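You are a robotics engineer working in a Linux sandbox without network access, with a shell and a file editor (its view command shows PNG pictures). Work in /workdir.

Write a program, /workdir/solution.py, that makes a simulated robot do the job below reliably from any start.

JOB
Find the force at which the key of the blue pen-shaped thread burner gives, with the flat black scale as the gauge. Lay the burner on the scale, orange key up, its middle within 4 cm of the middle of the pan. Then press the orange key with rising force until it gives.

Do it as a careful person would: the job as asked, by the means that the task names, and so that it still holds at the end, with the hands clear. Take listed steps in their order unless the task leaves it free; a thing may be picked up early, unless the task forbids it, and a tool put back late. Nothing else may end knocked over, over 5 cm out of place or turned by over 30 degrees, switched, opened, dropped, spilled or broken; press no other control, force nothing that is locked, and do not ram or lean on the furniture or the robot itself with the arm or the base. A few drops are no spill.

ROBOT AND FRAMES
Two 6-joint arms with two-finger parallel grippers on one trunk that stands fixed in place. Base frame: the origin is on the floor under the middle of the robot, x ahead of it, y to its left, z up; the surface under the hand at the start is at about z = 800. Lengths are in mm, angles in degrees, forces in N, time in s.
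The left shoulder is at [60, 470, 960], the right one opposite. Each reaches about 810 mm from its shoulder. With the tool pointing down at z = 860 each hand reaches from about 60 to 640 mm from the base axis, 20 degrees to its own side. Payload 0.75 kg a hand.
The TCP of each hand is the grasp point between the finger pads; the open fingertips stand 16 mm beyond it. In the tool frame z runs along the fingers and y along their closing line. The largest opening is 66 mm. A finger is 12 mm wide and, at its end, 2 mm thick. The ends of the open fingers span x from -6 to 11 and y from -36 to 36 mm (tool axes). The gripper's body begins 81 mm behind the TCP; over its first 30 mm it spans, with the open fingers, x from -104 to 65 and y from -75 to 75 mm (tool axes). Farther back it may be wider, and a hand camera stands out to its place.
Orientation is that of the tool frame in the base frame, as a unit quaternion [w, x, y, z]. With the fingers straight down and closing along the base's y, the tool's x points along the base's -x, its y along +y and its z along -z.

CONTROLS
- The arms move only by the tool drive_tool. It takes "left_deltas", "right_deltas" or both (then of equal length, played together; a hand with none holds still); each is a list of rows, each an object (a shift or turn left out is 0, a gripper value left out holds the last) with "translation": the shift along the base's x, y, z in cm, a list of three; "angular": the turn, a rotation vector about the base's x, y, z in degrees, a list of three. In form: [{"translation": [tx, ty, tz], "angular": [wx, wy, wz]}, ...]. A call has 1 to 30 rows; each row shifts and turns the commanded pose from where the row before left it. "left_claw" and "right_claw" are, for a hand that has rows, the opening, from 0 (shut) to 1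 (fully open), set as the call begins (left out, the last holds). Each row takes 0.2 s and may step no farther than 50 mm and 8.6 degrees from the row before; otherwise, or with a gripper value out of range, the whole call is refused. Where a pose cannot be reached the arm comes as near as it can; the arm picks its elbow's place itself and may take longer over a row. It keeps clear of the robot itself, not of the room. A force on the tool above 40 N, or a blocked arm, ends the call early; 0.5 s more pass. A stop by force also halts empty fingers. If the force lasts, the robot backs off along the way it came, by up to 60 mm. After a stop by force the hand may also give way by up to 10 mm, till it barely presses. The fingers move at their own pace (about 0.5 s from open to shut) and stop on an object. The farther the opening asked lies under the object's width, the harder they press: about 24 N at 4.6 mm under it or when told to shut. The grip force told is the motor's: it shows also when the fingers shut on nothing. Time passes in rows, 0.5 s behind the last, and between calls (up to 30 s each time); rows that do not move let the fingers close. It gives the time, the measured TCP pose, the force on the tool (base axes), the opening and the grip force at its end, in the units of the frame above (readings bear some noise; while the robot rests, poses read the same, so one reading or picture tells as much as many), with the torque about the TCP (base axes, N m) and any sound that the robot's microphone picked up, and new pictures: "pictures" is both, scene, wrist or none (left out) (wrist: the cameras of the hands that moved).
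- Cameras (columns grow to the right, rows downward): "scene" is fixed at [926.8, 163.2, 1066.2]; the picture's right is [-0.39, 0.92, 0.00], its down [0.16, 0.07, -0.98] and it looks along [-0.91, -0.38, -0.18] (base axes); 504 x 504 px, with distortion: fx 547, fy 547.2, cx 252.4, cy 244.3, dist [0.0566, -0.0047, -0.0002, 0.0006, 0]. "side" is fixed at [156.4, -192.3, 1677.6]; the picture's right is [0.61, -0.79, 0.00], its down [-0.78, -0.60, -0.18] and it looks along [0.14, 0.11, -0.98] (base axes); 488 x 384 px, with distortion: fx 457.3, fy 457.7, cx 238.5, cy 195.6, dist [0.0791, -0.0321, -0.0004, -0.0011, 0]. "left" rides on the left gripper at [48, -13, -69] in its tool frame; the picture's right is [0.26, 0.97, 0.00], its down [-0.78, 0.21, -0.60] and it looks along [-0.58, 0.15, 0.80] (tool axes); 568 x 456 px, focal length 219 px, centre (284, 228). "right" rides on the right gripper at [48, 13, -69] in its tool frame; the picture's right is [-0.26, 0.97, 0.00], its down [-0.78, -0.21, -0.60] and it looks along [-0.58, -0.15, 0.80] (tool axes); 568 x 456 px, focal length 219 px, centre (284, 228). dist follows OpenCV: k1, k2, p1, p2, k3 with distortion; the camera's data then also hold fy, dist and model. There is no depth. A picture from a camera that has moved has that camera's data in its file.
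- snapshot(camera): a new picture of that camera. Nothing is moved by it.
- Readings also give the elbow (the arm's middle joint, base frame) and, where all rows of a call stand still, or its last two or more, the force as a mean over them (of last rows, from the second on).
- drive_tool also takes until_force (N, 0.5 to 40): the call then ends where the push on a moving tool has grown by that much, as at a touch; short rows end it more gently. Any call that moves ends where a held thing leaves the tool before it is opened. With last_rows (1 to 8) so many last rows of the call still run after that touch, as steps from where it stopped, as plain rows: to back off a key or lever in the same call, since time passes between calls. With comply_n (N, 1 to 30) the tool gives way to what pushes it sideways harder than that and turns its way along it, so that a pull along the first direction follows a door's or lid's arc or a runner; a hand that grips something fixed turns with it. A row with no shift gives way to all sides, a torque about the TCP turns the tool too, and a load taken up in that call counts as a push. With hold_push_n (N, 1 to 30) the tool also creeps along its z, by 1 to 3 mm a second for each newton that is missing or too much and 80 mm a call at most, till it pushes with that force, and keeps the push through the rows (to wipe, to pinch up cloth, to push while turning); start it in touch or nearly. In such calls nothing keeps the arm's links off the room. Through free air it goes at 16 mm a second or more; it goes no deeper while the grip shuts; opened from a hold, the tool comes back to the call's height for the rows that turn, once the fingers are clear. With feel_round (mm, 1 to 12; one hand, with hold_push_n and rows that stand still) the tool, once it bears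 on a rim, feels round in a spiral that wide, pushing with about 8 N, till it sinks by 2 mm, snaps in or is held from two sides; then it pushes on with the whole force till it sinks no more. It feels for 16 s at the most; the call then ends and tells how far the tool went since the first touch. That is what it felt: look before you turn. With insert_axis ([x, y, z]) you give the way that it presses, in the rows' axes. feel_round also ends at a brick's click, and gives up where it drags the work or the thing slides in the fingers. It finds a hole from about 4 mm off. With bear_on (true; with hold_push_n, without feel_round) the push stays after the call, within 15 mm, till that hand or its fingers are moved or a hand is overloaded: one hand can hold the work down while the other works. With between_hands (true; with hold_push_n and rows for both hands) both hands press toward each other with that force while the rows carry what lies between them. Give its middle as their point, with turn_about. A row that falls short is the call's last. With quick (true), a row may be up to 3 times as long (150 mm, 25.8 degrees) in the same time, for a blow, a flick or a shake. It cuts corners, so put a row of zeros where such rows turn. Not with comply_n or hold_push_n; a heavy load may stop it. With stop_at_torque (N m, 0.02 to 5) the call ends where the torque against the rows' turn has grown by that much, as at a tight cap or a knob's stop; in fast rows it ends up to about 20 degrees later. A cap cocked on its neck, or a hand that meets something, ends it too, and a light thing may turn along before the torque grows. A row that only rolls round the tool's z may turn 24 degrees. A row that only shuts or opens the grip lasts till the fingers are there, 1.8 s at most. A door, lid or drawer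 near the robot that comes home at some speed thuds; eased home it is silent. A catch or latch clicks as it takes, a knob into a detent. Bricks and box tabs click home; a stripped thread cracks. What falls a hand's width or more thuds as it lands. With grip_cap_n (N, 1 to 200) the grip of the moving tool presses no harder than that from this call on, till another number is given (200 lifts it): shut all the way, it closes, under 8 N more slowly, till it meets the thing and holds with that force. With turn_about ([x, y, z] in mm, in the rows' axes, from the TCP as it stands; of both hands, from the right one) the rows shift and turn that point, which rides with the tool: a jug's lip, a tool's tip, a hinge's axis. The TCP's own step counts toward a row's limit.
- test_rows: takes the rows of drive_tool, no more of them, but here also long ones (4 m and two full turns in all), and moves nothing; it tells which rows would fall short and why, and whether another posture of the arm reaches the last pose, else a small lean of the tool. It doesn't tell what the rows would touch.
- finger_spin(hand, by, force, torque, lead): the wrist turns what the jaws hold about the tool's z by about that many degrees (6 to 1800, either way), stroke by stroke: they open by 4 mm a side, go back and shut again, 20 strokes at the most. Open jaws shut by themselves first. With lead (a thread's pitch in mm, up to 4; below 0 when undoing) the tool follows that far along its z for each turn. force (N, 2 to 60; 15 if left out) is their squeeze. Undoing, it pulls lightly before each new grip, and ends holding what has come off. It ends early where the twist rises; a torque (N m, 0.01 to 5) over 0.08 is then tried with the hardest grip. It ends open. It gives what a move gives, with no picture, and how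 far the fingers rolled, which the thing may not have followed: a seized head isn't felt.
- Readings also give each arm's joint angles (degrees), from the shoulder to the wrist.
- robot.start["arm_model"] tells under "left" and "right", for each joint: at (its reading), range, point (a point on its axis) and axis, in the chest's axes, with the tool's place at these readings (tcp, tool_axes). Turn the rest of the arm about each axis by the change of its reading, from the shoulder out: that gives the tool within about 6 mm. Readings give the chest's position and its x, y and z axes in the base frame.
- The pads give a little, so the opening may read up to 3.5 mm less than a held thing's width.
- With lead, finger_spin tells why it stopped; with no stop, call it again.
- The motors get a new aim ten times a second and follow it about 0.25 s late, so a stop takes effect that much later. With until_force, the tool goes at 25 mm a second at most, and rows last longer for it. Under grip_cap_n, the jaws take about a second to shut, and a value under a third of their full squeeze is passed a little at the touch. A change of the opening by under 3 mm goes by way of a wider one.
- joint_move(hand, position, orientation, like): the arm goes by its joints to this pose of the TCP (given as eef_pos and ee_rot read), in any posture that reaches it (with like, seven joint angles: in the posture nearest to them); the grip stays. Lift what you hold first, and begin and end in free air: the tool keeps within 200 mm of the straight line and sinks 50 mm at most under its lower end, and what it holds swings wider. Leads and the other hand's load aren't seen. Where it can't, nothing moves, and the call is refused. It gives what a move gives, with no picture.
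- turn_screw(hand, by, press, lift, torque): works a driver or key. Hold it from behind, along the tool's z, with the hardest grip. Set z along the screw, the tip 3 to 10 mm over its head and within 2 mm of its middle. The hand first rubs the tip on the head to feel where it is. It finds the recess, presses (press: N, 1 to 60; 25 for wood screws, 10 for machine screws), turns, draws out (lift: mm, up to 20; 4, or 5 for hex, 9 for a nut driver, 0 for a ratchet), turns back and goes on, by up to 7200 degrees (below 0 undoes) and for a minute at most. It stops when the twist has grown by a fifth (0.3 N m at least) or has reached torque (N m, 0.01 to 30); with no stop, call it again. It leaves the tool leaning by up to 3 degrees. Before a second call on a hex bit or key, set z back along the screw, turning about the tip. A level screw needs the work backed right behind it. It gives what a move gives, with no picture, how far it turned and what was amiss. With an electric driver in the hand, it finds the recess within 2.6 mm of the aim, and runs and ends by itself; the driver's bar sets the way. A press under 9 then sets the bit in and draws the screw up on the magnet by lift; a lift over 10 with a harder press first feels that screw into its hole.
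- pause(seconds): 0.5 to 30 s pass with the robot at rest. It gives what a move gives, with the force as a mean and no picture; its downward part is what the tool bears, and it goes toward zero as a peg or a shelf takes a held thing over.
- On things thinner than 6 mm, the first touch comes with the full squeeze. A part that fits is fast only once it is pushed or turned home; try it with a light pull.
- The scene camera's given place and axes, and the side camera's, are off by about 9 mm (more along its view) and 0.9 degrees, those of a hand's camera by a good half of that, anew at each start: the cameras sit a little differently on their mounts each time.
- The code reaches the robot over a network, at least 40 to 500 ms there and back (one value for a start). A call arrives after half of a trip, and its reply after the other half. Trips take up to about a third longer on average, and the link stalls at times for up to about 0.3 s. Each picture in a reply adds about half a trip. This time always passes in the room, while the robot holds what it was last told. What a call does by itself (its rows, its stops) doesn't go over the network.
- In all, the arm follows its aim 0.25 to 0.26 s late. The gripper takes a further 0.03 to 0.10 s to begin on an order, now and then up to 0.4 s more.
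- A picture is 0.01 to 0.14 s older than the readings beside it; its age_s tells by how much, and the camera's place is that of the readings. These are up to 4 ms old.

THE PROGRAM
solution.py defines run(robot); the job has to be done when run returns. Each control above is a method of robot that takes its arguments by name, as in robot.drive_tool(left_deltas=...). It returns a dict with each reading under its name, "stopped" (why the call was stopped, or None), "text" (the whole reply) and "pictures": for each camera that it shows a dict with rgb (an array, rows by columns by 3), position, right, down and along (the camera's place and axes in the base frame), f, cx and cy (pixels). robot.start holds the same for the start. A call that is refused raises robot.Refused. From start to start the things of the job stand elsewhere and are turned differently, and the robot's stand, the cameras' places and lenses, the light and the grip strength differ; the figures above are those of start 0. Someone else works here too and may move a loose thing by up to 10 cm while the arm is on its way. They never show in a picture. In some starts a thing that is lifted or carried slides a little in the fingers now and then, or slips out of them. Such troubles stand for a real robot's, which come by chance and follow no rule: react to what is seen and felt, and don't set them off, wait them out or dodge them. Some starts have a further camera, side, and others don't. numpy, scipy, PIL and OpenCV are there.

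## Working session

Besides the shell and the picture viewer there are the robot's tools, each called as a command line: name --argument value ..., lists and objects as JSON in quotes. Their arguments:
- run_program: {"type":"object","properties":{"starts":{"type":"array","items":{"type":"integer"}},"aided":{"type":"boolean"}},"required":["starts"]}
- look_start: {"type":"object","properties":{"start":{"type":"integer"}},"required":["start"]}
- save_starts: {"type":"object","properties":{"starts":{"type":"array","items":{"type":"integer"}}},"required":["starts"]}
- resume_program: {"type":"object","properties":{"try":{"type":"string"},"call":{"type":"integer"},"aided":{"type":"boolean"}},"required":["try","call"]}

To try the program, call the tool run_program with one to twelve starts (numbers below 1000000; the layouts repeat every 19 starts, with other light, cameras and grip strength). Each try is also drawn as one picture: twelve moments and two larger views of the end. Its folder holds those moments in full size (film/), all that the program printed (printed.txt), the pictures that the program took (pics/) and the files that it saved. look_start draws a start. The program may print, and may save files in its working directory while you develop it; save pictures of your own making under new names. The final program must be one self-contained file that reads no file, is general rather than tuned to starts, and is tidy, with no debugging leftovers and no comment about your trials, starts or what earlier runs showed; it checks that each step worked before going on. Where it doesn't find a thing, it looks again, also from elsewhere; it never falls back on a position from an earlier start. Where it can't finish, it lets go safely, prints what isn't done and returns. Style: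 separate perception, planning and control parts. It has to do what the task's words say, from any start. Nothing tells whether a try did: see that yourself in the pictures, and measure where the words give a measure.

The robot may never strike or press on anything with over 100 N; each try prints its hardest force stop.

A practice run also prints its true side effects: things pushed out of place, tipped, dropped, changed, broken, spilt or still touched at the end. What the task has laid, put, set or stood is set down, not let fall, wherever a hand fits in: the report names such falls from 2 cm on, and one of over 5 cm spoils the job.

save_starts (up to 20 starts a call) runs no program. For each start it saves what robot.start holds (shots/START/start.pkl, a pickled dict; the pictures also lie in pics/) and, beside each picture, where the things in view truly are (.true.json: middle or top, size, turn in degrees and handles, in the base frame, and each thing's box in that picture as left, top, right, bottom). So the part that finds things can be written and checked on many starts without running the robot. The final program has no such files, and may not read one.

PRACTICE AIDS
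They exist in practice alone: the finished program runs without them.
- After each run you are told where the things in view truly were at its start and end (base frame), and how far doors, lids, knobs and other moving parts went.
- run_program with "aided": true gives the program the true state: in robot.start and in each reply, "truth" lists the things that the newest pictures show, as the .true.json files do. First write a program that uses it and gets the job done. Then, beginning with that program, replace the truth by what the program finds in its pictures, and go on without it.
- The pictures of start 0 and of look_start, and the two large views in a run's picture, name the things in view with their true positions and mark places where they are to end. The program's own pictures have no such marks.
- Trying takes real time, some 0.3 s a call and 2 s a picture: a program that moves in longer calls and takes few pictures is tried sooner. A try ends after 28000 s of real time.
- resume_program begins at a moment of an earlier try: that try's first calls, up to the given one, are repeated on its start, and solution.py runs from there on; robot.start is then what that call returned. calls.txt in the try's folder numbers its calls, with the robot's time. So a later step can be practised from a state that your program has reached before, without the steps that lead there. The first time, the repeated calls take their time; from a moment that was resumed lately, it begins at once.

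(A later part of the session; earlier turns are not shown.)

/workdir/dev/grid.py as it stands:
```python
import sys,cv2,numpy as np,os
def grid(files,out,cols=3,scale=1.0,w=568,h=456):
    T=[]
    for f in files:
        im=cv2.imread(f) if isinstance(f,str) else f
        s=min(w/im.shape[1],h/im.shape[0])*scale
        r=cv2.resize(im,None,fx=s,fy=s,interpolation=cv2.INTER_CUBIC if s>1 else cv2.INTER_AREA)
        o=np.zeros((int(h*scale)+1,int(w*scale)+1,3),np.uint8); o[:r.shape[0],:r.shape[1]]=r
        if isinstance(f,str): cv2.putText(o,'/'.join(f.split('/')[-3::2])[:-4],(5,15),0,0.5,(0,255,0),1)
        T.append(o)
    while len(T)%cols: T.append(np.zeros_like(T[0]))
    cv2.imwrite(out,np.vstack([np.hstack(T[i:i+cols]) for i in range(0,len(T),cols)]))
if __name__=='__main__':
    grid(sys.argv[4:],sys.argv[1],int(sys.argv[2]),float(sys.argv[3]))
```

```bash
cd /workdir; cat src/50_scale.py src/55_table.py src/60_plan.py src/70_arm.py; cat dev/trace.py dev/base.py dev/show.py dev/pic.py
```

```text
# ======================================================================================
# Perception: the scale and its display
# ======================================================================================

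DISPLAY = Part(np.array([[sx * DISPLAY_HALF[0], sy * DISPLAY_HALF[1], 0.0] for sx in (-1, 1) for sy in (-1, 1)]),
               "screen", 0.008)
GREEN_LEAST, LEGIBLE = 0.025, 0.8

# The display's type, 0 to 9 and g. Measures of the type are in ems.
TYPE = """\
.......... .......... .......... .......... .......... .......... .......... .......... .......... .......... ..+++..++.
..+####+.. ...+##+... ..+####+.. ..+####+.. .....+##+. .+#######. ..++###+.. .########. ..+####+.. ..+####... .+#######.
.+##+###.. .++###+... .+######+. .+##+###+. ....+###+. .+##+++++. .+######+. .########. .+##++##+. .+##+###.. +##+.+###.
.##+..##+. .+#+##+... +##+..###. .##+..+##. ....####+. .+#+...... .+#+..+++. ......+#+. .##+..+##. +##+..##+. ##+...+##.
+##+..+##. .+..##+... .++...+##. ......+##. ...##+##+. .+#+...... +##....... ......##.. .##+..+##. +##...+##. ##+...+##.
+##...+##. ....##+... ......##+. .....+##+. ..+#++##+. .###+##+.. +##++++... .....##+.. .+##..##+. +##...+##. ##+...+##.
+##...+##. ....##+... .....+##+. ...+###+.. ..##..##+. .########. +#######+. ....+##... ..+####+.. +##+..+##. ###...+##.
+##...+##. ....##+... ....###+.. ...+####+. .+#...##+. .+++..+##. +##+..###. ....##+... .+##++##+. .########. +##+.+###.
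+##...+##. ....##+... ..+###.... ......+##. +#+..+##+. .......##+ +##...+##. ...+##.... +##+..+##. ..+++++##. .###++###.
+##+..+##. ....##+... ..##+..... ......+##+ #########+ .......##+ +##...+##. ...##+.... +##...+##+ ......+#+. ..+++.+##.
.##+..##+. ....##+... .+##...... +##+..+##+ ++++++##++ .##+..+##. .##+..+#+. ...##+.... +##+..+##+ .++...##+. ......+#+.
.+##++##.. .+++###+++ +#######+. .#######+. ......##.. .+###+##+. .+##++##+. ..+##..... .###++##+. .###+###.. +##+.+##+.
..+###+... .+#######+ +########. ..+####+.. ......##.. ..+####+.. ..+###++.. ..+##..... ..+####+.. ..+###+... .+#####+..
.......... .......... .......... .......... .......... .......... .......... .......... .......... .......... .........."""
DOT, DIGIT_WIDTH, UNIT_WIDTH = 0.056, 0.556, 0.889
DOTS = DOT * np.array([(column - 4.5, row - 6.5) for row in range(14) for column in range(10)])
NUDGES = DOT * np.array(list(itertools.product(np.arange(-1.5, 1.6, 0.5), repeat=2)))


def pattern(patches):
    """Glyph patches without their shading, at unit length."""
    plane = np.column_stack([np.ones(len(DOTS)), DOTS])
    rest = patches - patches @ np.linalg.pinv(plane).T @ plane.T
    return rest / np.maximum(np.linalg.norm(rest, axis=-1, keepdims=True), 1e-6)


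def glyph_patterns():
    ink = np.array([[[".+#".index(dot) for dot in word] for word in line.split()] for line in TYPE.splitlines()], float)
    return pattern(gaussian_filter(ink.swapaxes(0, 1), (0.0, 0.6, 0.6)).reshape(11, -1))


GLYPHS = glyph_patterns()


def decipher(view, scale):
    """How well the likeliest number fits the display, from 0 to 1, and that number."""
    grams, best = 0, 0.0
    for count in (1, 2, 3, 4):
        width = DIGIT_WIDTH * count + UNIT_WIDTH
        em = min(21.6, 51.6 / width)
        cells = np.array([(DIGIT_WIDTH * (k + 0.5) - width / 2, -0.105) for k in range(count)]
                         + [(width / 2 - 0.305, 0.08)])
        right, down = np.moveaxis(em * (cells[:, None, None] + NUDGES[:, None] + DOTS), -1, 0)
        pixels = view.project(scale.point(np.stack([-down, -right, 0.0 * down], axis=-1)))
        if view.shows(pixels[:, len(NUDGES) // 2]).mean(axis=1).min() < 0.9:
            continue
        likeness = (pattern(-sample(view.sharp, pixels)) @ GLYPHS.T).max(axis=1)
        digits = likeness[:-1, :10]
        worst = min(digits.max(axis=1).min(), likeness[-1, 10])
        if worst > best:
            grams, best = int("".join(map(str, digits.argmax(axis=1)))), worst
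    return best, grams


def read_display(view, scale):
    """The grams that the display shows, or None if it cannot be read."""
    likeness, grams = decipher(view, scale)
    return grams if likeness > LEGIBLE else None


def display_edges(view, pose):
    points, pixels, normals = outline_points(view, pose, DISPLAY)
    clear = view.shows(pixels) & (np.abs(np.abs(points[:, :2]) - DISPLAY_HALF).max(axis=1) > 1.5)
    return [(DISPLAY, points[clear], pixels[clear], normals[clear])]


def track_scale(view, expected):
    """The scale's pose if its display is legible within a few millimetres of where it is expected, else None."""
    pose, met = fit_outline(view, expected, display_edges, (9.0, 5.0, 2.5), 10.0, 3.0)
    return pose if met > 0.6 and read_display(view, pose) is not None else None


def find_scale(view):
    """The scale's pose, from its pale green display and the way that the text on it runs; or None."""
    mask = cv2.morphologyEx(((view.green > GREEN_LEAST) & (view.light > 70)).astype(np.uint8),
                            cv2.MORPH_OPEN, np.ones((2, 2), np.uint8))
    mask = cv2.morphologyEx(mask, cv2.MORPH_CLOSE, np.ones((5, 5), np.uint8))
    for patch in itertools.islice(blobs(mask, 120), 12):
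        middle, heading, length, width = footprint(view, patch, TABLE_Z + SCALE_HEIGHT)
        if not (40.0 < length < 85.0 and 17.0 < width < 40.0):
            continue
        pose, met = fit_outline(view, lying(middle, heading + 90.0), display_edges, (12.0, 8.0, 5.0, 2.5), 14.0, 3.0)
        pose = max(pose, pose @ lying([0, 0, 0], 180.0), key=lambda way: decipher(view, way))
        if met > 0.7 and read_display(view, pose) is not None:
            return pose
    return None


# ======================================================================================
# Perception: free room on the table
# ======================================================================================

def over_scale(points, scale, margin=0.0):
    local = scale.local(points)[..., :2]
    return ((local > SCALE_SPAN[0] - margin) & (local < SCALE_SPAN[1] + margin)).all(axis=-1)


def room_on_pan(points, scale):
    """How far these points are inside the part of the scale's top that has neither display nor button."""
    local = scale.local(points)[..., :2]
    return np.minimum(local - PAN_SPAN[0], PAN_SPAN[1] - local).min(axis=-1)


class FreeRoom:
    """How far each spot of the table near the burner is from other things, edges and unseen parts."""
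    CELL, CORNER, CELLS = 2.0, np.array([140.0, -260.0]), (190, 260)

    def __init__(self, view, burner, scale):
        places = self.CORNER + self.CELL * np.moveaxis(np.indices(self.CELLS), 0, -1)
        places = np.dstack([places, np.full(self.CELLS, burner.origin[2] - BURNER_HALF)])
        pixels = view.project(places)
        colours = np.log(np.dstack([sample(view.rgb[..., k], pixels) for k in range(3)]) + 20.0)
        detail = gaussian_filter(colours, (1, 1, 0)) - gaussian_filter(colours, (5, 5, 0))
        taken = np.linalg.norm(detail, axis=-1) > 0.2
        taken &= ~(np.abs(burner.local(places)[..., :2]) < [BURNER_END + 12.0, BURNER_HALF + 20.0]).all(axis=-1)
        taken |= over_scale(places, scale) | ~view.shows(pixels)
        self.distance = self.CELL * distance_transform_edt(~taken)

    def at(self, points):
        cells = (points[..., :2] - self.CORNER) / self.CELL
        return map_coordinates(self.distance, np.moveaxis(cells, -1, 0), order=1)


# ======================================================================================
# Planning: what the arms can do
# ======================================================================================

SIDE = {"left": 1.0, "right": -1.0}
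LINK_LENGTH, HAND_LENGTH = 303.0, 216.0     # shoulder to elbow, elbow to wrist; wrist to fingertips
ARM_LENGTH, SAG = 592.0, 20.0               # the longest stretch asked for; how far a command may lie over the tool
REACH = 568.0                               # from the shoulder, measured level, with the fingers pointing down
BEND_RANGE, WRIST_RANGE = 122.0, 171.0
FINGERS_DOWN = np.diag([1.0, -1.0, -1.0])
GRIPPER_BODY = np.array([[x, side * y, -97.0] for side in (-1, 1)       # its corners, from the fingertips
                         for x, y in ((-104.0, 40.0), (-35.0, 75.0), (35.0, 75.0), (65.0, 40.0))])


def other(hand):
    return HANDS[1 - HANDS.index(hand)]


def shoulder(hand):
    return np.array([60.0, 470.0 * SIDE[hand], 960.0])


def stretch(hand, point):
    return flat_distance(point, shoulder(hand))


def nearest_hand(point):
    return min(HANDS, key=lambda hand: stretch(hand, point))


def tool_axes(heading, tilt=0.0):
    """Fingers down, the camera on the side of the heading, and the hand tilted about the heading."""
    return turn(UP * heading) @ turn([tilt, 0.0, 0.0]) @ FINGERS_DOWN


def wrist_from_shoulder(hand, tip, axes):
    return tip - HAND_LENGTH * axes[:, 2] + SAG * UP - shoulder(hand)


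def within_reach(hand, tip, axes):
    """The nearest place at the same height that the fingertips reach with the tool so turned."""
    wrist = wrist_from_shoulder(hand, np.asarray(tip, float), axes)
    share = min(1.0, np.sqrt(ARM_LENGTH ** 2 - wrist[2] ** 2) / np.linalg.norm(wrist[:2]))
    return tip - (1.0 - share) * wrist * LEVEL


def arm_to_spare(hand, tip, axes):
    """The least that the arm's length (mm) and the wrist's joints (degrees) have to spare in this pose."""
    wrist = wrist_from_shoulder(hand, tip, axes)
    length = np.linalg.norm(wrist)
    dip = np.degrees(np.arccos(min(length / (2 * LINK_LENGTH), 1.0)) - np.arcsin(wrist[2] / length))
    forearm = turn(UP * bearing(wrist)) @ turn([0.0, dip, 0.0])
    _, bend, roll = Rotation.from_matrix(forearm.T @ axes @ turn([0.0, -90.0, 0.0])).as_euler("XYX", degrees=True)
    return min(ARM_LENGTH - length, BEND_RANGE - bend, WRIST_RANGE - abs(roll))


def wrist_angle(hand, point, heading):
    return wrap(heading - 180.0 - bearing(point - shoulder(hand)))


def twist_between(hand, start, start_heading, end, end_heading):
    """The turn about the vertical from one heading to another, the way round and as far as the wrist allows."""
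    swing = wrap(bearing(end - shoulder(hand)) - bearing(start - shoulder(hand)))
    now, then = wrist_angle(hand, start, start_heading), wrist_angle(hand, end, end_heading)
    if abs(wrap(then - now)) < 18.0:
        then = now + wrap(then - now)
    return swing + float(np.clip(then, -WRIST_RANGE, WRIST_RANGE)) - now


# ======================================================================================
# Planning: where the burner goes
# ======================================================================================

OFF_MIDDLE_PLANNED, OFF_MIDDLE_ALLOWED = 24.0, 30.0
ROLL_TILTS = (30.0, -35.0)      # from the one to the other, the barrel passes its balance between two flats
BARREL_LINE = np.array([[x, 0.0, 0.0] for x in np.linspace(-55.0, 20.0, 6)])
BURNER_LINE = np.array([[x, 0.0, 0.0] for x in np.linspace(BURNER_REAR, BURNER_END - 10.0, 9)])
FINGER_PLACES = np.array([[GRIP_X, y, 0.0] for y in (-20.0, 20.0)])
UNDERSIDE = np.array([[BURNER_REAR + 4.0, 0.0, BURNER_HALF], [BURNER_FRONT - 4.0, 0.0, BURNER_HALF],
                      [BURNER_END, 0.0, 1.0]])      # places along the axis, and the radius at each


def grip_point(burner, x=GRIP_X):
    return burner.point([x, 0.0, 0.0])


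def underside(burner):
    """The height of the burner's lowest point."""
    return float((burner.point(UNDERSIDE * LEVEL)[:, 2] - UNDERSIDE[:, 2]).min())


def off_middle(burner, scale):
    return flat_distance(burner.origin, scale.point(PAN_MIDDLE))


def room_to_lie_on_pan(burner, scale):
    level = lying(burner.origin, burner.heading)
    return float(room_on_pan(level.point(np.vstack([BARREL_LINE, FINGER_PLACES])), scale).min())


def over_level_ground(burner, scale):
    """Whether the burner is wholly over the pan or wholly beside the scale."""
    return room_to_lie_on_pan(burner, scale) > 0.0 or not over_scale(burner.point(BURNER_LINE), scale, 12.0).any()


def sidestep(burner, scale, x, gap):
    """The shift of the open hand that lets a finger down between the scale and a burner that lies close beside it."""
    grip, across = grip_point(burner, x), lying(UP, burner.heading).axes[:, 1]
    blocked = [over_scale(grip + side * (gap / 2 + 14.0) * across, scale) for side in (-1, 1)]
    beside = not over_scale(grip, scale, -12.0)
    return beside * (int(blocked[0]) - int(blocked[1])) * (gap / 2 - BURNER_HALF - 2.5) * across


def lies_as(burner, before, leeway):
    return (flat_distance(burner.origin, before.origin) < leeway and abs(wrap(burner.heading - before.heading)) < 15.0
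            and abs(wrap(burner.roll - before.roll)) < 45.0)


def laid_well(burner, scale):
    """Whether the burner lies key up near the middle of the pan, where a hand reaches its key."""
    key = burner.point(KEY_TOP)
    return (key_is_up(burner) and off_middle(burner, scale) < OFF_MIDDLE_ALLOWED
            and stretch(nearest_hand(key), key) < REACH + 12.0)


def gauge_heading(hand, tip, scale):
    """The heading at which a hand at this place on the pan sees the display, between finger and picture's edge."""
    angle = np.interp(flat_distance(scale.origin, tip), (60.0, 100.0, 135.0), (60.0, 81.0, 91.0))
    return bearing(scale.origin - tip) + SIDE[hand] * angle


def carrying_hand(burner, scale):
    """Of the hands that reach the burner, the one nearer to the pan."""
    grip = grip_point(burner)
    able = [hand for hand in HANDS if stretch(hand, grip) < REACH + 8.0] or [nearest_hand(grip)]
    return min(able, key=lambda hand: stretch(hand, scale.point(PAN_MIDDLE)))


def plan_final_place(hand, scale):
    """The pose nearest the pan's middle at which this hand can lay the burner, in the scale's frame; or None."""
    middle = scale.point(PAN_MIDDLE + [-6.0, 0.0, BURNER_HALF])
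    homeward = (shoulder(hand) - middle) * LEVEL / stretch(hand, middle)
    for pull in np.arange(0.0, OFF_MIDDLE_PLANNED, 2.0):
        place = lying(middle + pull * homeward, gauge_heading(hand, middle, scale))
        place = lying(place.origin, gauge_heading(hand, grip_point(place), scale))
        key = place.point(KEY_TOP)
        if (off_middle(place, scale) < OFF_MIDDLE_PLANNED and stretch(hand, grip_point(place)) < REACH
                and stretch(nearest_hand(key), key) < REACH + 4.0):
            return scale.inverse() @ place
    return None


def rolling_tilts(burner):
    """The hand's tilts at gripping and at letting go that bring the key a quarter turn nearer to the top."""
    return np.copysign(1.0, burner.roll) * np.array(ROLL_TILTS)


def room_to_roll(hand, burner, scale):
    """The least margin with which this hand can roll the burner where it lies, on the pan.

    The tilted gripper hangs low, so it must keep off the things that stand behind the scale.
    """
    margins = [room_to_lie_on_pan(burner, scale) - 10.0]
    for tilt in rolling_tilts(burner):
        tips = Pose(tool_axes(burner.heading, tilt), grip_point(burner, CONE_X))
        body = scale.local(tips.point(GRIPPER_BODY))
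        margins.append(arm_to_spare(hand, tips.origin, tips.axes))
        margins.append(SCALE_SPAN[1, 0] + 40.0 - body[body[:, 2] < 90.0, 0].max(initial=0.0))
    return min(margins)


def rolling_hand(burner, scale):
    """The hand that can roll the burner where it lies, or None."""
    hand = max(HANDS, key=lambda each: room_to_roll(each, burner, scale))
    return hand if room_to_roll(hand, burner, scale) > 0.0 else None


def plan_rolling_place(hand, burner, scale):
    """A pose on the pan to which this hand can take the burner to be rolled, in the scale's frame; or None."""
    shifts = np.array(list(itertools.product(range(-48, 1, 12), range(-36, 37, 12), [BURNER_HALF])))
    for shift in sorted(shifts, key=np.linalg.norm):
        places = [lying(PAN_MIDDLE + shift, heading, burner.roll) for heading in range(-180, 180, 10)]
        margins = [room_to_roll(hand, scale @ place, scale) if stretch(hand, grip_point(scale @ place)) < REACH else 0.0
                   for place in places]
        if max(margins) > 12.0:
            return places[int(np.argmax(margins))]
    return None


def plan_passing_place(hand, burner, scale, room):
    """The freest pose on the table or on the pan, in reach of both hands, at which to pass the burner on; or None."""
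    best, best_score = None, 0.0
    for x, y, heading in itertools.product(range(260, 380, 6), range(-60, 61, 6), range(-180, 180, 15)):
        grip = np.array([x, y, burner.origin[2]])
        longest = max(stretch(each, grip) for each in HANDS)
        if longest < REACH - 4.0 and all(abs(wrist_angle(each, grip, heading)) < WRIST_RANGE - 8.0 for each in HANDS):
            place = lying(grip, heading) @ lying([-GRIP_X, 0.0, 0.0], 0.0)
            on_table = room.at(place.point(np.vstack([BURNER_LINE, FINGER_PLACES]))).min() - BURNER_HALF
            free = max(on_table, room_to_lie_on_pan(place, scale) - 4.0)
            score = min(free, 25.0) + 0.1 * (REACH - longest) + 0.01 * (180.0 - abs(wrap(heading - burner.heading)))
            if free > 4.0 and score > best_score:
                best, best_score = place, score
    return best


def lookouts(near):
    """Places from which to search the table, beginning over a likely spot if there is one."""
    places = [] if near is None else [np.array([near[0] - 10.0, near[1], 960.0])]
    places += [np.array([x, y, 1010.0]) for x, y in ((280, -210), (280, 110), (400, -250), (400, 200),
                                                     (330, -480), (330, 420), (500, -330), (500, 330))]
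    return places


# ======================================================================================
# Control: one arm
# ======================================================================================

OPEN_GAP, SQUEEZE = 44.0, 20.0
MOUNT_LIKELY, MOUNT_SURE = 0.75, 0.9    # shares of the fingertips' outline that the camera's mount explains
TRAVEL_Z = TABLE_Z + 85.0


class Arm:
    """One arm with its gripper and camera.

    The soft joints leave the tool some way off its command. So each shift is reckoned from where the
    tool is read to be, and the steps that need it are closed over the camera's view.
    """

    def __init__(self, robot, hand):
        self.robot, self.hand, self.parked = robot, hand, False
        self.mount_fit, self.mount, self.grey, self.view = 0.0, None, None, None
        self.take_in(robot.start)
        self.aim = self.tool.axes

    def take_in(self, reply):
        w, x, y, z = reply[self.hand + "_ee_rot"]
        self.tool = Pose(Rotation.from_quat([x, y, z, w]).as_matrix(), np.array(reply[self.hand + "_eef_pos"], float))
        self.gap, self.push = float(reply[self.hand + "_finger_gap"]), float(reply[self.hand + "_force"][2])
        self.heard_click = any(line.startswith("heard") and "click" in line for line in reply["text"].splitlines())
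        picture = reply["pictures"].get(self.hand)
        if picture is not None and self.mount_fit < MOUNT_SURE and self.gap > FULL_GAP - 2.0:
            fit, mount = calibrate_mount(self.hand, picture, self.gap)
            if fit > self.mount_fit:
                self.mount_fit, self.mount, self.grey = fit, mount, grey_of(picture)
        known = picture is not None and self.mount_fit > MOUNT_LIKELY
        self.view = View(picture, self.tool, self.mount, self.gap, self.grey) if known else None

    @property
    def tip(self):
        return self.tool.point(TIP_MIDDLE)

    @property
    def heading(self):
        return bearing(self.aim[:, 0])

    @property
    def tilt(self):
        return Pose(self.aim @ FINGERS_DOWN, self.tip).roll

    @property
    def grips_barrel(self):
        return 9.0 < self.gap < 25.0

    def drive(self, shift=(0, 0, 0), twist=0.0, lean=(0, 0, 0), gap=None, pace=30.0, rest=1, look=True):
        """Shifts the command, twists it about the vertical and leans it, in one call; then rests some rows."""
        count = max(int(np.ceil(max(np.linalg.norm(shift) / pace, np.hypot(twist, np.linalg.norm(lean)) / 8.0))), 1)
        path = [turn(UP * twist * share) @ turn(np.multiply(lean, share)) for share in np.linspace(0.0, 1.0, count + 1)]
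        rows = [{"translation": (np.divide(shift, 10.0 * count)).tolist(), "angular": turn_vector(b @ a.T).tolist()}
                for a, b in zip(path, path[1:])] + [{"translation": [0.0, 0.0, 0.0]}] * rest
        order = {} if gap is None else {self.hand + "_claw": gap / FULL_GAP, "grip_cap_n": SQUEEZE}
        self.parked, self.aim, fell_short = False, path[-1] @ self.aim, False
        for first in range(0, len(rows), 30):
            order[self.hand + "_deltas"] = rows[first:first + 30]
            reply = self.robot.drive_tool(pictures="wrist" if look and first + 30 >= len(rows) else "none", **order)
            self.take_in(reply)
            fell_short = fell_short or "out of reach" in reply["text"]
            if fell_short or reply["stopped"]:
                self.aim = self.tool.axes
            if reply["stopped"]:
                raise Disturbed(f"the {self.hand} arm was stopped ({reply['stopped']})")

    def look(self):
        self.drive(rest=0)

    def twist_to(self, tip, heading):
        return twist_between(self.hand, self.tip, self.heading, np.asarray(tip, float), heading)

    def go(self, tip, heading=None, tilt=0.0, **options):
        """Moves the fingertips straight to a place. With a heading, the tool is also turned and tilted as told."""
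        if heading is None:
            return self.drive(within_reach(self.hand, tip, self.aim) - self.tip, **options)
        tip = within_reach(self.hand, tip, tool_axes(heading, tilt))
        twist = self.twist_to(tip, heading)
        lean = turn_vector(tool_axes(self.heading, tilt) @ self.aim.T)
        end = tip - turn(UP * twist) @ turn(lean) @ self.tool.axes @ TIP_MIDDLE
        return self.drive(end - self.tool.origin, twist, lean, **options)

    def rise_to(self, z):
        """Draws the fingers back along their length until they are at this height; the joints give way by degrees."""
        back = self.aim[:, 2] / self.aim[2, 2]
        place = self.tip + (z + 4.0 - self.tip[2]) * back
        for _ in range(4):
            if self.tip[2] < z - 5.0:
                self.go(place, rest=0, look=False)

    def travel(self, tip, heading, **options):
        """Goes to a place above the things on the table, rising clear of them first."""
        self.rise_to(TRAVEL_Z - 5.0)
        self.go(tip, heading, **{"rest": 2, **options})

    def park(self):
        if not self.parked:
            self.travel([290.0, 390.0 * SIDE[self.hand], 990.0], 180.0, rest=0, look=False)
            self.parked = True

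    def calibrate(self):
        """Finds the camera's mount over other parts of the table if the first picture left a doubt."""
        for x, y in ((300.0, 200.0), (280.0, 350.0), (350.0, 280.0), (260.0, 120.0)):
            if self.mount_fit < MOUNT_SURE:
                self.travel([x, y * SIDE[self.hand], 930.0], 180.0, gap=FULL_GAP, rest=4)
        if self.mount_fit <= MOUNT_LIKELY:
            raise GiveUp(f"the {self.hand} camera does not show its fingertips")


# ---- development tracing
import pickle, sys, traceback
_run = run
class _Logged:
    def __init__(s, robot):
        s.r = robot; s.n = 0; s.log = []; s.start = robot.start; s.Refused = robot.Refused
    def drive_tool(s, **k):
        rep = s.r.drive_tool(**k); s.n += 1
        f = sys._getframe(2); names = []
        while f and len(names) < 3 and f.f_code.co_name not in ('do', 'run'):
            names.append(f.f_code.co_name); f = f.f_back
        h = 'left' if 'left_deltas' in k else 'right'
        d = 10 * np.sum([r['translation'] for r in k[h + '_deltas']], axis=0)
        s.log.append(dict(n=s.n, hand=h, by='<'.join(names), d=d, rep={a: b for a, b in rep.items() if a != 'pictures'},
                          pics={c: {a: b for a, b in p.items() if a != 'rgb'} for c, p in rep['pictures'].items()}, notes=[]))
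        return rep
    def note(s, t):
        if s.log: s.log[-1]['notes'].append(t)
def run(robot):
    global read_display
    np.set_printoptions(precision=1, suppress=True)
    R = _Logged(robot)
    def show(p): return None if p is None else '%s h%.0f p%.0f r%.0f' % (p.origin, p.heading, np.degrees(np.arcsin(p.axes[2, 0])), p.roll)
    def wrap_(name, text):
        f = getattr(Job, name)
        def g(self, *a, **k):
            try: return f(self, *a, **k)
            finally: R.note(text(self, *a))
        setattr(Job, name, g)
    wrap_('see_burner', lambda j, *a: 'B %s' % show(j.burner))
    wrap_('see_scale', lambda j: 'S %s %.2f=%d' % (show(j.scale), *decipher(j.arm.view, j.scale)))
    wrap_('see_held', lambda j: 'H %s u%.1f' % (show(Pose(np.diag([1., -1, -1]), np.zeros(3)) @ j.hold), underside(j.burner) - j.table_z))
    wrap_('search', lambda j: 'found B %s S %s' % (show(j.burner), show(j.scale)))
    thb = track_held_burner
    def thb2(v, e):
        p = thb(v, e)
        if p is None: R.note('LOSTHELD')
        return p
    globals()['track_held_burner'] = thb2
    try: _run(R)
    except Exception: print(traceback.format_exc())
    pickle.dump(R.log, open('log.pkl', 'wb'))
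import sys,json,pickle,glob,time,os; sys.path.insert(0,'/workdir/dev')
exec(''.join(open(f).read() for f in sorted(glob.glob('/workdir/src/[1-9]*.py'))))
from common import load
np.set_printoptions(precision=1,suppress=True,linewidth=160)
def tool_of(r,h):
    q=r[h+'_ee_rot']; return Pose(Rotation.from_quat([*q[1:],q[0]]).as_matrix(),np.array(r[h+'_eef_pos']))
def start_view(s,h):
    p=s['pictures'][h]; m=calibrate_mount(h,p,66.)[1]
    if m is None: print('no mount',h); m=nominal_mount(h)
    return View(p,tool_of(s,h),m,66.,grey_of(p))
import re
from pic import picfiles,latest
class Replay:
    def __init__(s,start):
        s.d=latest(start); s.L,s.F=picfiles(s.d); s.m={}
        for h in HANDS:
            p=json.load(open(s.d+'/pics/000_%s.json'%h)); p['rgb']=cv2.imread(s.d+'/pics/000_%s.png'%h)[...,::-1]
            e=[e for e in s.L if h in e['pics']]
            if e: p.update({k:e[0]['pics'][h][k] for k in('f','cx','cy')})
            else: continue
            s.m[h]=(calibrate_mount(h,p,66.)[1],grey_of(p))
    def view(s,n):
        e=s.L[n-1];h=e['hand'];p=dict(e['pics'][h]);p['rgb']=cv2.imread(s.F[n])[...,::-1]
        return View(p,tool_of(e['rep'],h),s.m[h][0],e['rep'][h+'_finger_gap'],s.m[h][1])
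    def pose(s,n,k='B'):
        t=[x for x in s.L[n-1]['notes'] if x.startswith(k) or x.startswith('found')][0]
        t=t[t.index(k+' ['):]
        v=[float(x) for x in re.findall(r'-?\d+\.?\d*',t)][:6]
        return Pose(turn(UP*v[3])@turn([0,-v[4],0])@turn([v[5],0,0]),np.array(v[:3]))
def show(p): return None if p is None else '%s h%.0f p%.0f r%.0f'%(p.origin,p.heading,p.pitch,p.roll)
def draw(v,pose,z=2):
    im=cv2.resize(np.ascontiguousarray(v.picture['rgb'][...,::-1]),None,fx=z,fy=z,interpolation=cv2.INTER_CUBIC)
    for part,pts,pix,nrm in burner_edges(v,pose):
        for q in pix: cv2.circle(im,tuple(int(round((a+.5)*z)) for a in q),1,(0,255,0),-1)
    return im
import sys,pickle,glob,numpy as np
from scipy.spatial.transform import Rotation
np.set_printoptions(precision=1,suppress=True)
d=sorted(glob.glob('/workdir/runs/*_start%s'%sys.argv[1]))[-1]; L=pickle.load(open(d+'/log.pkl','rb'))
lo=int(sys.argv[2]) if len(sys.argv)>2 else 0; hi=int(sys.argv[3]) if len(sys.argv)>3 else 9999
for e in L:
    if not lo<=e['n']<=hi: continue
    r=e['rep'];h=e['hand'];q=r[h+'_ee_rot'];R=Rotation.from_quat([*q[1:],q[0]]).as_matrix(); tip=np.array(r[h+'_eef_pos'])+R@[3.7,0,16]
    x=[l for l in r['text'].split('\n') if not l.startswith(('left','right','chest','time_s'))]
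    print(e['n'],h[0],e['by'].replace('go<','').replace('rise_to','rise'),'d',e['d'],'t%.0f'%r['time_s'],tip,'h%.0f'%np.degrees(np.arctan2(R[1,0],R[0,0])),'Fz%.0f'%r[h+'_force'][2],'g%.0f'%r[h+'_finger_gap'],r['stopped'] or '',*x,*e['notes'])
import sys,glob,pickle,os; sys.path.insert(0,'/workdir/dev')
from grid import grid
def picfiles(d):
    L=pickle.load(open(d+'/log.pkl','rb'))
    fs=sorted(f for f in glob.glob(d+'/pics/*.png') if not os.path.basename(f).startswith('000_'))
    ns=[e['n'] for e in L if e['pics']]
    assert len(fs)==len(ns),(len(fs),len(ns))
    return L,dict(zip(ns,fs))
def latest(start): return start if '/' in str(start) else sorted(glob.glob('/workdir/runs/*_start%s'%start))[-1]
if __name__=='__main__':
    L,F=picfiles(latest(sys.argv[1]))
    grid([F[int(n)] for n in sys.argv[4:]],'/tmp/g.png',int(sys.argv[2]),float(sys.argv[3]))
```

```bash
cd /workdir; python dev/show.py 74 40 135 | cut -c1-230; cat runs/014_start74/printed.txt | head -40
```

```text
40 l set_down<move_burner<_next_step d [ 0.  0. -7.] t82 [372.8 147.1 838.6] h151 Fz1 g18  H [17.1  0.3 -5.5] h1 p5 r-1 u34.5 S [255.4 152.1 815.4] h1 p-2 r-3 0.00=0
41 l set_down<move_burner<_next_step d [ 0.  0. -7.] t84 [373.4 146.4 836.3] h151 Fz3 g18  H [17.1  0.3 -5.5] h0 p5 r-1 u32.7 S [255.4 152.1 815.4] h1 p-2 r-3 0.00=0
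42 l set_down<move_burner<_next_step d [ 0.  0. -7.] t85 [373.7 146.2 833.4] h151 Fz5 g18  H [17.1  0.2 -5.5] h1 p5 r-1 u30.2 S [255.4 152.1 815.4] h1 p-2 r-3 0.00=0
43 l set_down<move_burner<_next_step d [ 0.  0. -7.] t86 [373.3 146.7 827.2] h151 Fz6 g18  H [17.1  0.4 -5.3] h0 p4 r-0 u24.6 S [255.4 152.1 815.4] h1 p-2 r-3 0.00=0
44 l set_down<move_burner<_next_step d [ 0.  0. -2.] t88 [373.1 146.8 824.5] h151 Fz5 g18  H [17.1  0.2 -5.3] h1 p4 r-1 u22.0 S [255.4 152.1 815.4] h1 p-2 r-3 0.00=0
45 l set_down<move_burner<_next_step d [ 0.  0. -2.] t89 [373.8 146.4 823.9] h151 Fz7 g18  H [17.1  0.3 -5.3] h0 p4 r-1 u21.5 S [255.4 152.1 815.4] h1 p-2 r-3 0.00=0
46 l set_down<move_burner<_next_step d [ 0.  0. -2.] t90 [373.9 146.1 823.3] h151 Fz7 g18  H [17.1  0.2 -5.4] h1 p4 r-1 u21.4 S [255.4 152.1 815.4] h1 p-2 r-3 0.00=0
47 l set_down<move_burner<_next_step d [ 0.  0. -2.] t92 [374.3 145.5 822.4] h151 Fz7 g18  H [17.2  0.4 -5.5] h1 p3 r0 u21.4 S [255.4 152.1 815.4] h1 p-2 r-3 0.00=0
48 l set_down<move_burner<_next_step d [ 0.  0. -2.] t93 [374.4 145.2 819.9] h151 Fz8 g18  H [17.4  0.3 -6.1] h1 p1 r1 u21.1 S [255.4 152.1 815.4] h1 p-2 r-3 0.00=0
49 l set_down<move_burner<_next_step d [ 0.  0. -2.] t95 [374.8 145.  819.5] h151 Fz12 g18  H [17.4  0.3 -6.1] h1 p1 r2 u20.5 S [255.4 152.1 815.4] h1 p-2 r-3 0.00=0
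50 l let_move_burner<_next_step d [0. 0. 0.] t97 [378.2 149.2 819.2] h151 Fz13 g43 
51 l rise<let_go d [ 0.   0.  59.8] t98 [369.8 151.1 853.3] h151 Fz-8 g44 
52 l rise<let_go d [ 8.4 -2.  25.7] t99 [376.1 146.  876.8] h151 Fz-8 g44 
53 l look<let_move_burner d [0. 0. 0.] t100 [376.5 145.8 878.2] h151 Fz-9 g44  B [361.  147.8 830.9] h151 p0 r3 S [255.4 152.1 815.4] h1 p-2 r-3 0.00=0 found B [361.  147.8 830.9] h151 p0 r3 S [255.4 152.1 815.4] h1 p-2 r-3
54 l travel<pick_up d [-3.2 -4.7  6.8] t102 [375.9 142.7 884.9] h151 Fz-9 g44  B [361.  147.5 830.4] h151 p-0 r2 S [255.4 152.1 815.4] h1 p-2 r-3 0.00=0
55 l approach<pick_up<roll_burner d [0. 0. 0.] t104 [376.3 141.7 887. ] h151 Fz-8 g24  B [361.1 147.4 830.4] h152 p0 r2
56 l approach<pick_up d [-37.3  42.6 -34.4] t107 [335.2 176.2 862.5] h152 Fz-4 g24  B [368.8 154.1 839.3] h151 p3 r-103
57 l let_free_hand d [0. 0. 0.] t109 [335.1 176.4 862.6] h152 Fz-4 g24 
58 l rise<let_go d [ 4.5  8.3 16.4] t110 [337.5 184.4 874.4] h152 Fz-9 g24 
59 l look<let_free_hand d [0. 0. 0.] t111 [337.6 184.9 875.2] h152 Fz-9 g24  found B [369.4 152.6 835.8] h152 p0 r-3 S [255.4 152.1 815.4] h1 p-2 r-3
60 l travel<pick_up d [ 40.4 -45.9  12.1] t113 [385.5 145.7 897.8] h152 Fz-2 g44  B [360.9 146.7 832.6] h151 p1 r3 S [255.4 152.1 815.4] h1 p-2 r-3 0.00=0
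61 l approach<pick_up<roll_burner d [0. 0. 0.] t116 [385.6 145.4 897.5] h152 Fz-1 g24  B [361.3 146.2 835.9] h151 p-3 r3
62 l approach<pick_up d [-45.9  37.9 -41.8] t119 [333.7 175.4 849.2] h151 Fz-6 g24  B [369.1 154.8 838.5] h151 p2 r-101
63 l let_free_hand d [0. 0. 0.] t121 [333.7 175.6 849.4] h151 Fz-5 g24 
64 l rise<let_go d [ 8.3 14.9 29.6] t122 [340.3 189.9 874.8] h151 Fz-9 g24 
65 l look<let_free_hand d [0. 0. 0.] t123 [340.7 190.6 875.4] h151 Fz-10 g24  found B [370.3 152.2 835. ] h152 p-0 r-4 S [255.4 152.1 815.4] h1 p-2 r-3
66 l travel<pick_up d [ 38.2 -51.7  11.9] t125 [387.2 147.  897.4] h152 Fz-2 g44  B [360.8 146.7 832.3] h151 p1 r2 S [255.4 152.1 815.4] h1 p-2 r-3 0.00=0
67 l approach<pick_up<roll_burner d [0. 0. 0.] t128 [387.1 146.7 897.1] h152 Fz-1 g24  B [361.3 146.1 836.6] h151 p-4 r2
68 l approach<pick_up d [-47.3  36.5 -41.3] t130 [332.1 176.6 848.3] h151 Fz-5 g24  B [369.  155.2 838.6] h151 p3 r-100
69 l let_free_hand d [0. 0. 0.] t132 [332.  176.8 848.4] h151 Fz-6 g24 
70 l rise<let_go d [ 8.6 15.4 30.6] t134 [339.2 190.8 876.9] h151 Fz-10 g24 
71 l look<let_free_hand d [0. 0. 0.] t135 [340.1 190.9 877.8] h151 Fz-10 g24  found B [370.2 152.  835.1] h152 p-0 r-4 S [255.4 152.1 815.4] h1 p-2 r-3
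72 l travel<pick_up d [ 38.7 -52.3   9.5] t137 [386.4 146.5 896.9] h152 Fz-0 g44  B [360.9 146.6 832.6] h151 p1 r4 S [255.4 152.1 815.4] h1 p-2 r-3 0.00=0
73 l approach<pick_up<roll_burner d [0. 0. 0.] t139 [386.1 146.4 897. ] h152 Fz-2 g24  B [361.4 146.3 836. ] h151 p-4 r2
74 l approach<pick_up d [-46.2  37.  -41.4] t142 [334.1 175.3 848.4] h151 Fz-6 g24  B [369.1 154.6 837.9] h151 p2 r-101
75 l let_free_hand d [0. 0. 0.] t144 [333.7 175.7 848.3] h151 Fz-5 g24 
76 l rise<let_go d [ 8.6 15.4 30.7] t145 [340.4 192.  874.6] h151 Fz-10 g24 
77 l look<let_free_hand d [0. 0. 0.] t146 [340.9 192.2 875.5] h151 Fz-10 g24  found B [370.1 152.6 835.7] h152 p0 r-4 S [255.4 152.1 815.4] h1 p-2 r-3
78 l travel<pick_up d [ 37.7 -53.   11.8] t148 [385.9 145.  899.6] h152 Fz-1 g44  B [360.8 146.4 832.2] h151 p1 r3 S [255.4 152.1 815.4] h1 p-2 r-3 0.00=0
79 l approach<pick_up<roll_burner d [0. 0. 0.] t151 [386.6 144.3 899.9] h152 Fz-2 g24  B [361.4 146.  835.7] h151 p-3 r2
80 l approach<pick_up d [-46.8  38.8 -44.3] t154 [332.2 176.  847.1] h151 Fz-5 g24  B [369.  155.1 838.4] h151 p3 r-100
81 l let_free_hand d [0. 0. 0.] t156 [332.1 176.1 847.3] h151 Fz-5 g24 
82 l rise<let_go d [ 8.9 16.  31.7] t157 [340.1 192.7 875.4] h151 Fz-9 g24 
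83 l look<let_free_hand d [0. 0. 0.] t158 [340.5 193.3 876.4] h151 Fz-10 g24  found B [370.1 152.5 835.5] h152 p0 r-4 S [255.4 152.1 815.4] h1 p-2 r-3
84 l travel<pick_up d [ 38.1 -54.1  10.9] t160 [386.  146.6 897.2] h152 Fz-2 g44  B [360.7 146.5 832.4] h151 p1 r4 S [255.4 152.1 815.4] h1 p-2 r-3 0.00=0
85 l approach<pick_up<roll_burner d [0. 0. 0.] t163 [385.6 146.2 897.2] h152 Fz-1 g24  B [360.9 146.4 835.1] h151 p-3 r3
86 l approach<pick_up d [-46.2  37.3 -42. ] t165 [333.7 176.3 846.9] h151 Fz-5 g24  B [369.8 153.2 834.3] h152 p-0 r-3
87 l approach<pick_up d [ 9.9  6.9 11.4] t167 [341.2 183.9 855.3] h152 Fz-10 g24  B [370.3 153.2 834.5] h152 p0 r-4
88 l approach<pick_up d [ -3.8 -13.8 -21.5] t169 [342.5 169.  849.5] h153 Fz5 g24  B [369.8 152.8 833.9] h152 p-0 r-1
89 l approach<pick_up d [ -5.6   0.8 -16.7] t170 [338.3 168.6 834. ] h153 Fz7 g24  B [370.  153.1 832.8] h152 p-1 r0
90 l approach<pick_up<roll_burner d [0. 0. 0.] t172 [337.1 168.8 832.8] h152 Fz5 g18  B [370.5 153.7 833. ] h152 p-0 r-2
91 l approach<pick_up d [-0.5 -0.  -4.2] t174 [338.1 167.9 830. ] h153 Fz7 g18  B [371.4 153.5 832.5] h153 p0 r-4
92 l approach<pick_up d [-0.8  0.4 -1.7] t175 [337.  168.1 828.2] h153 Fz5 g18  B [371.3 153.4 832.4] h153 p1 r-4
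93 l pick_up<roll_burner<_next_step d [-0.7 -1.3 -2.6] t177 [336.9 166.1 827.6] h153 Fz10 g12  H [-33.8   1.   -7.4] h0 p-1 r-36 u21.4
94 l roll_burner<_next_step d [ 0.  0. 16.] t179 [333.  168.6 827.7] h153 Fz-7 g12 
95 l roll_burner<_next_step d [ 1.3 -7.5 13.9] t181 [334.8 169.3 833.4] h153 Fz-10 g12  H [-33.3   1.3  -5.8] h-0 p-3 r-35 u28.3
96 l roll_burner<_next_step d [-0.6 -8.5  6. ] t182 [339.8 163.7 855.9] h153 Fz-1 g12  H [-33.3   2.1  -4.3] h-1 p-5 r-35 u51.2
97 l roll_burner<_next_step d [ -5.5  -2.5 -18.7] t184 [336.9 167.  840.2] h152 Fz2 g12  H [-32.4   2.   -4.3] h-2 p-5 r-35 u33.7 S [255.4 152.1 815.4] h1 p-2 r-3 0.00=0
98 l set_down<roll_burner<_next_step d [ 0.  0. -7.] t186 [337.5 166.1 834.3] h152 Fz5 g12  H [-32.8   1.4  -5.5] h-1 p-5 r-32 u27.0 S [255.4 152.1 815.4] h1 p-2 r-3 0.00=0
99 l set_down<roll_burner<_next_step d [ 0.  0. -4.] t187 [337.1 165.4 830.6] h153 Fz5 g12  H [-33.2   0.9  -6.8] h-1 p-5 r-32 u22.4 S [255.4 152.1 815.4] h1 p-2 r-3 0.00=0
100 l set_down<roll_burner<_next_step d [ 0.  0. -2.] t188 [337.5 165.2 828.8] h152 Fz5 g12  H [-33.3   0.6  -7.5] h-1 p-4 r-32 u20.6 S [255.4 152.1 815.4] h1 p-2 r-3 0.00=0
101 l set_down<roll_burner<_next_step d [ 0.  0. -2.] t190 [337.4 165.2 826.4] h152 Fz5 g12  H [-33.3   0.5  -7.7] h-1 p-3 r-33 u18.0 S [255.4 152.1 815.4] h1 p-2 r-3 0.00=0
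102 l set_down<roll_burner<_next_step d [ 0.  0. -2.] t191 [337.5 165.3 824.3] h152 Fz5 g12  H [-33.2   0.2  -8.6] h-0 p-2 r-33 u15.9 S [255.4 152.1 815.4] h1 p-2 r-3 0.00=0
103 l set_down<roll_burner<_next_step d [ 0.  0. -2.] t193 [337.6 165.3 821.9] h152 Fz5 g12  H [-32.8  -0.2  -9.7] h1 p1 r-33 u12.9 S [255.4 152.1 815.4] h1 p-2 r-3 0.00=0
104 l set_down<roll_burner<_next_step d [ 0.  0. -2.] t194 [338.1 165.2 821.8] h152 Fz7 g12  H [-33.   -0.3  -9.9] h1 p1 r-34 u13.3 S [255.4 152.1 815.4] h1 p-2 r-3 0.00=0
105 l set_down<roll_burner<_next_step d [ 0.  0. -2.] t196 [339.1 164.4 821.7] h152 Fz10 g12  H [-33.1  -0.2  -9.6] h1 p0 r-34 u13.4 S [255.4 152.1 815.4] h1 p-2 r-3 0.00=0
106 l let_roll_burner<_next_step d [0. 0. 0.] t198 [339.3 164.3 820.9] h152 Fz10 g24 
107 l rise<let_go d [-18.6 -36.2  58.1] t199 [320.7 132.3 865.5] h152 Fz-3 g24 
108 l rise<let_go d [-0.  -4.2 13.5] t200 [320.5 127.  878.1] h152 Fz-4 g24 
109 l look<let_roll_burner d [0. 0. 0.] t201 [320.5 126.8 878.5] h152 Fz-4 g24 
110 l travel<roll_burner d [66.2 19.3  9.4] t203 [379.6 137.8 879.4] h153 Fz-1 g44  found B [373.7 136.1 832.6] h151 p3 r-178 S [255.4 152.1 815.4] h1 p-2 r-3 found B [373.7 136.1 832.6] h151 p3 r-178 S [255.4 152.1 815.4] h1 p-2 
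111 l travel<pick_up d [ 6.2 -8.6  5.6] t206 [387.5 129.2 897.7] h151 Fz-3 g44  B [373.1 135.1 831.3] h151 p1 r-177 S [255.4 152.1 815.4] h1 p-2 r-3 0.00=0
112 l approach<pick_up<roll_burner d [0. 0. 0.] t209 [387.6 127.9 897.9] h151 Fz-1 g24  B [373.2 135.1 831.7] h151 p3 r-178
113 l approach<pick_up d [-57.5   5.9 -42.3] t211 [334.9 138.  862. ] h150 Fz4 g24  B [367.4 139.  825.7] h153 p3 r-93
114 l let_free_hand d [0. 0. 0.] t214 [334.6 138.4 861.6] h150 Fz3 g24 
115 l rise<let_go d [-4.9 -8.8 17.4] t215 [328.6 133.6 872.6] h151 Fz-1 g24 
116 l look<let_free_hand d [0. 0. 0.] t216 [329.2 132.9 873.5] h151 Fz-2 g24  found B [366.6 138.5 826.1] h153 p4 r-93 S [255.4 152.1 815.4] h1 p-2 r-3 found B [366.6 138.5 826.1] h153 p4 r-93 S [255.4 152.1 815.4] h1 p-2 r-3
117 l rise<travel d [-2.9 -5.3 10.5] t218 [326.2 127.9 882.8] h151 Fz-3 g24 
118 l travel<pick_up d [56.8 11.5  4.3] t220 [375.6 130.2 873.4] h153 Fz-2 g44  B [373.  136.9 829.5] h151 p-0 r-173
119 l let_free_hand d [0. 0. 0.] t222 [375.5 130.4 873.7] h153 Fz-2 g44 
120 l look<let_free_hand d [0. 0. 0.] t223 [375.6 130.5 873.8] h153 Fz-3 g44  found B [373.1 136.6 830.1] h151 p0 r96 S [255.4 152.1 815.4] h1 p-2 r-3 found B [373.1 136.6 830.1] h151 p0 r96 S [255.4 152.1 815.4] h1 p-2 r-3
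121 l rise<travel d [ 0.   0.  10.2] t225 [374.7 131.9 880.8] h153 Fz-8 g44 
122 l travel<pick_up d [10.6 -2.2  4.2] t226 [386.3 128.3 896.9] h151 Fz-5 g44  B [373.3 135.1 831.3] h151 p2 r-177
123 l let_free_hand d [0. 0. 0.] t229 [386.9 128.2 897.6] h151 Fz-4 g44 
124 l look<let_free_hand d [0. 0. 0.] t230 [387.  128.2 897.7] h151 Fz-3 g44  found B [373.2 135.1 831.2] h151 p2 r-178 S [255.4 152.1 815.4] h1 p-2 r-3 found B [373.2 135.1 831.2] h151 p2 r-178 S [255.4 152.1 815.4] h1 p-2 r-3
125 l travel<pick_up d [ -1.6   0.1 -12.7] t232 [387.4 126.7 892.8] h151 Fz5 g44  B [372.8 135.3 831.7] h151 p2 r-177 S [255.4 152.1 815.4] h1 p-2 r-3 0.00=0
126 l approach<pick_up<roll_burner d [0. 0. 0.] t235 [387.6 127.1 892.3] h151 Fz2 g24  B [373.4 135.6 831.6] h151 p3 r-177
127 l approach<pick_up d [-57.2   7.1 -36.9] t238 [337.3 141.3 859.3] h151 Fz4 g24  B [408.5 148.  794.9] h142 p-8 r180
128 l let_free_hand d [0. 0. 0.] t240 [336.6 141.9 858.9] h151 Fz5 g24 
129 l rise<let_go d [ -5.6 -10.2  20.1] t241 [329.6 135.3 872.3] h151 Fz-2 g24 
130 l look<let_free_hand d [0. 0. 0.] t242 [328.8 134.8 872.9] h151 Fz-1 g24  found B [366.1 138.5 826.1] h153 p4 r-93 S [255.4 152.1 815.4] h1 p-2 r-3 found B [366.1 138.5 826.1] h153 p4 r-93 S [255.4 152.1 815.4] h1 p-2 r-3
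131 l rise<travel d [-3.1 -5.6 11.1] t244 [326.3 130.4 881.7] h151 Fz-3 g24 
132 l travel<pick_up d [56.3  9.   5.4] t246 [375.6 130.4 873.8] h154 Fz-4 g44  B [373.1 136.7 829.7] h151 p0 r-173
133 l let_free_hand d [0. 0. 0.] t249 [376.1 130.1 874.4] h154 Fz-2 g44 
134 l look<let_free_hand d [0. 0. 0.] t250 [376.1 130.1 874.6] h154 Fz-3 g44  found B [372.9 136.8 829.6] h151 p-0 r-173 S [255.4 152.1 815.4] h1 p-2 r-3 found B [372.9 136.8 829.6] h151 p-0 r-173 S [255.4 152.1 815.4] h1 p-2 r-3
135 l rise<travel d [0.  0.  9.4] t252 [375.3 131.4 879.6] h154 Fz-9 g44 
Looking again, as the burner does not lie as it did.
Looking again, as the burner does not lie as it did.
Looking again, as the burner does not lie as it did.
Looking again, as the burner does not lie as it did.
Looking again, as the burner does not lie as it did.
EXP roll -4 -> -178
step: roll -178 off 22
Looking again, as the burner does not lie as it did.
step: roll -93 off 16
Looking again, as the burner does not lie as it did.
step: roll 96 off 22
Looking again, as the burner does not lie as it did.
step: roll -178 off 23
Looking again, as the burner does not lie as it did.
step: roll -93 off 16
Looking again, as the burner does not lie as it did.
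step: roll -173 off 21
Looking again, as the burner does not lie as it did.
step: roll -95 off 17
Looking again, as the burner does not lie as it did.
step: roll -174 off 21
Looking again, as the burner does not lie as it did.
Giving up, as exp limit.
Not done: the burner was not seen to lie key up in the middle of the pan.
Not done: the key was not pressed until it gave, so its force is not known.
```

```bash
cd /workdir; python dev/pic.py 74 3 0.9 116 118 120 122 127 53 2>&1 | tail -2
```

```text
(no output)
```

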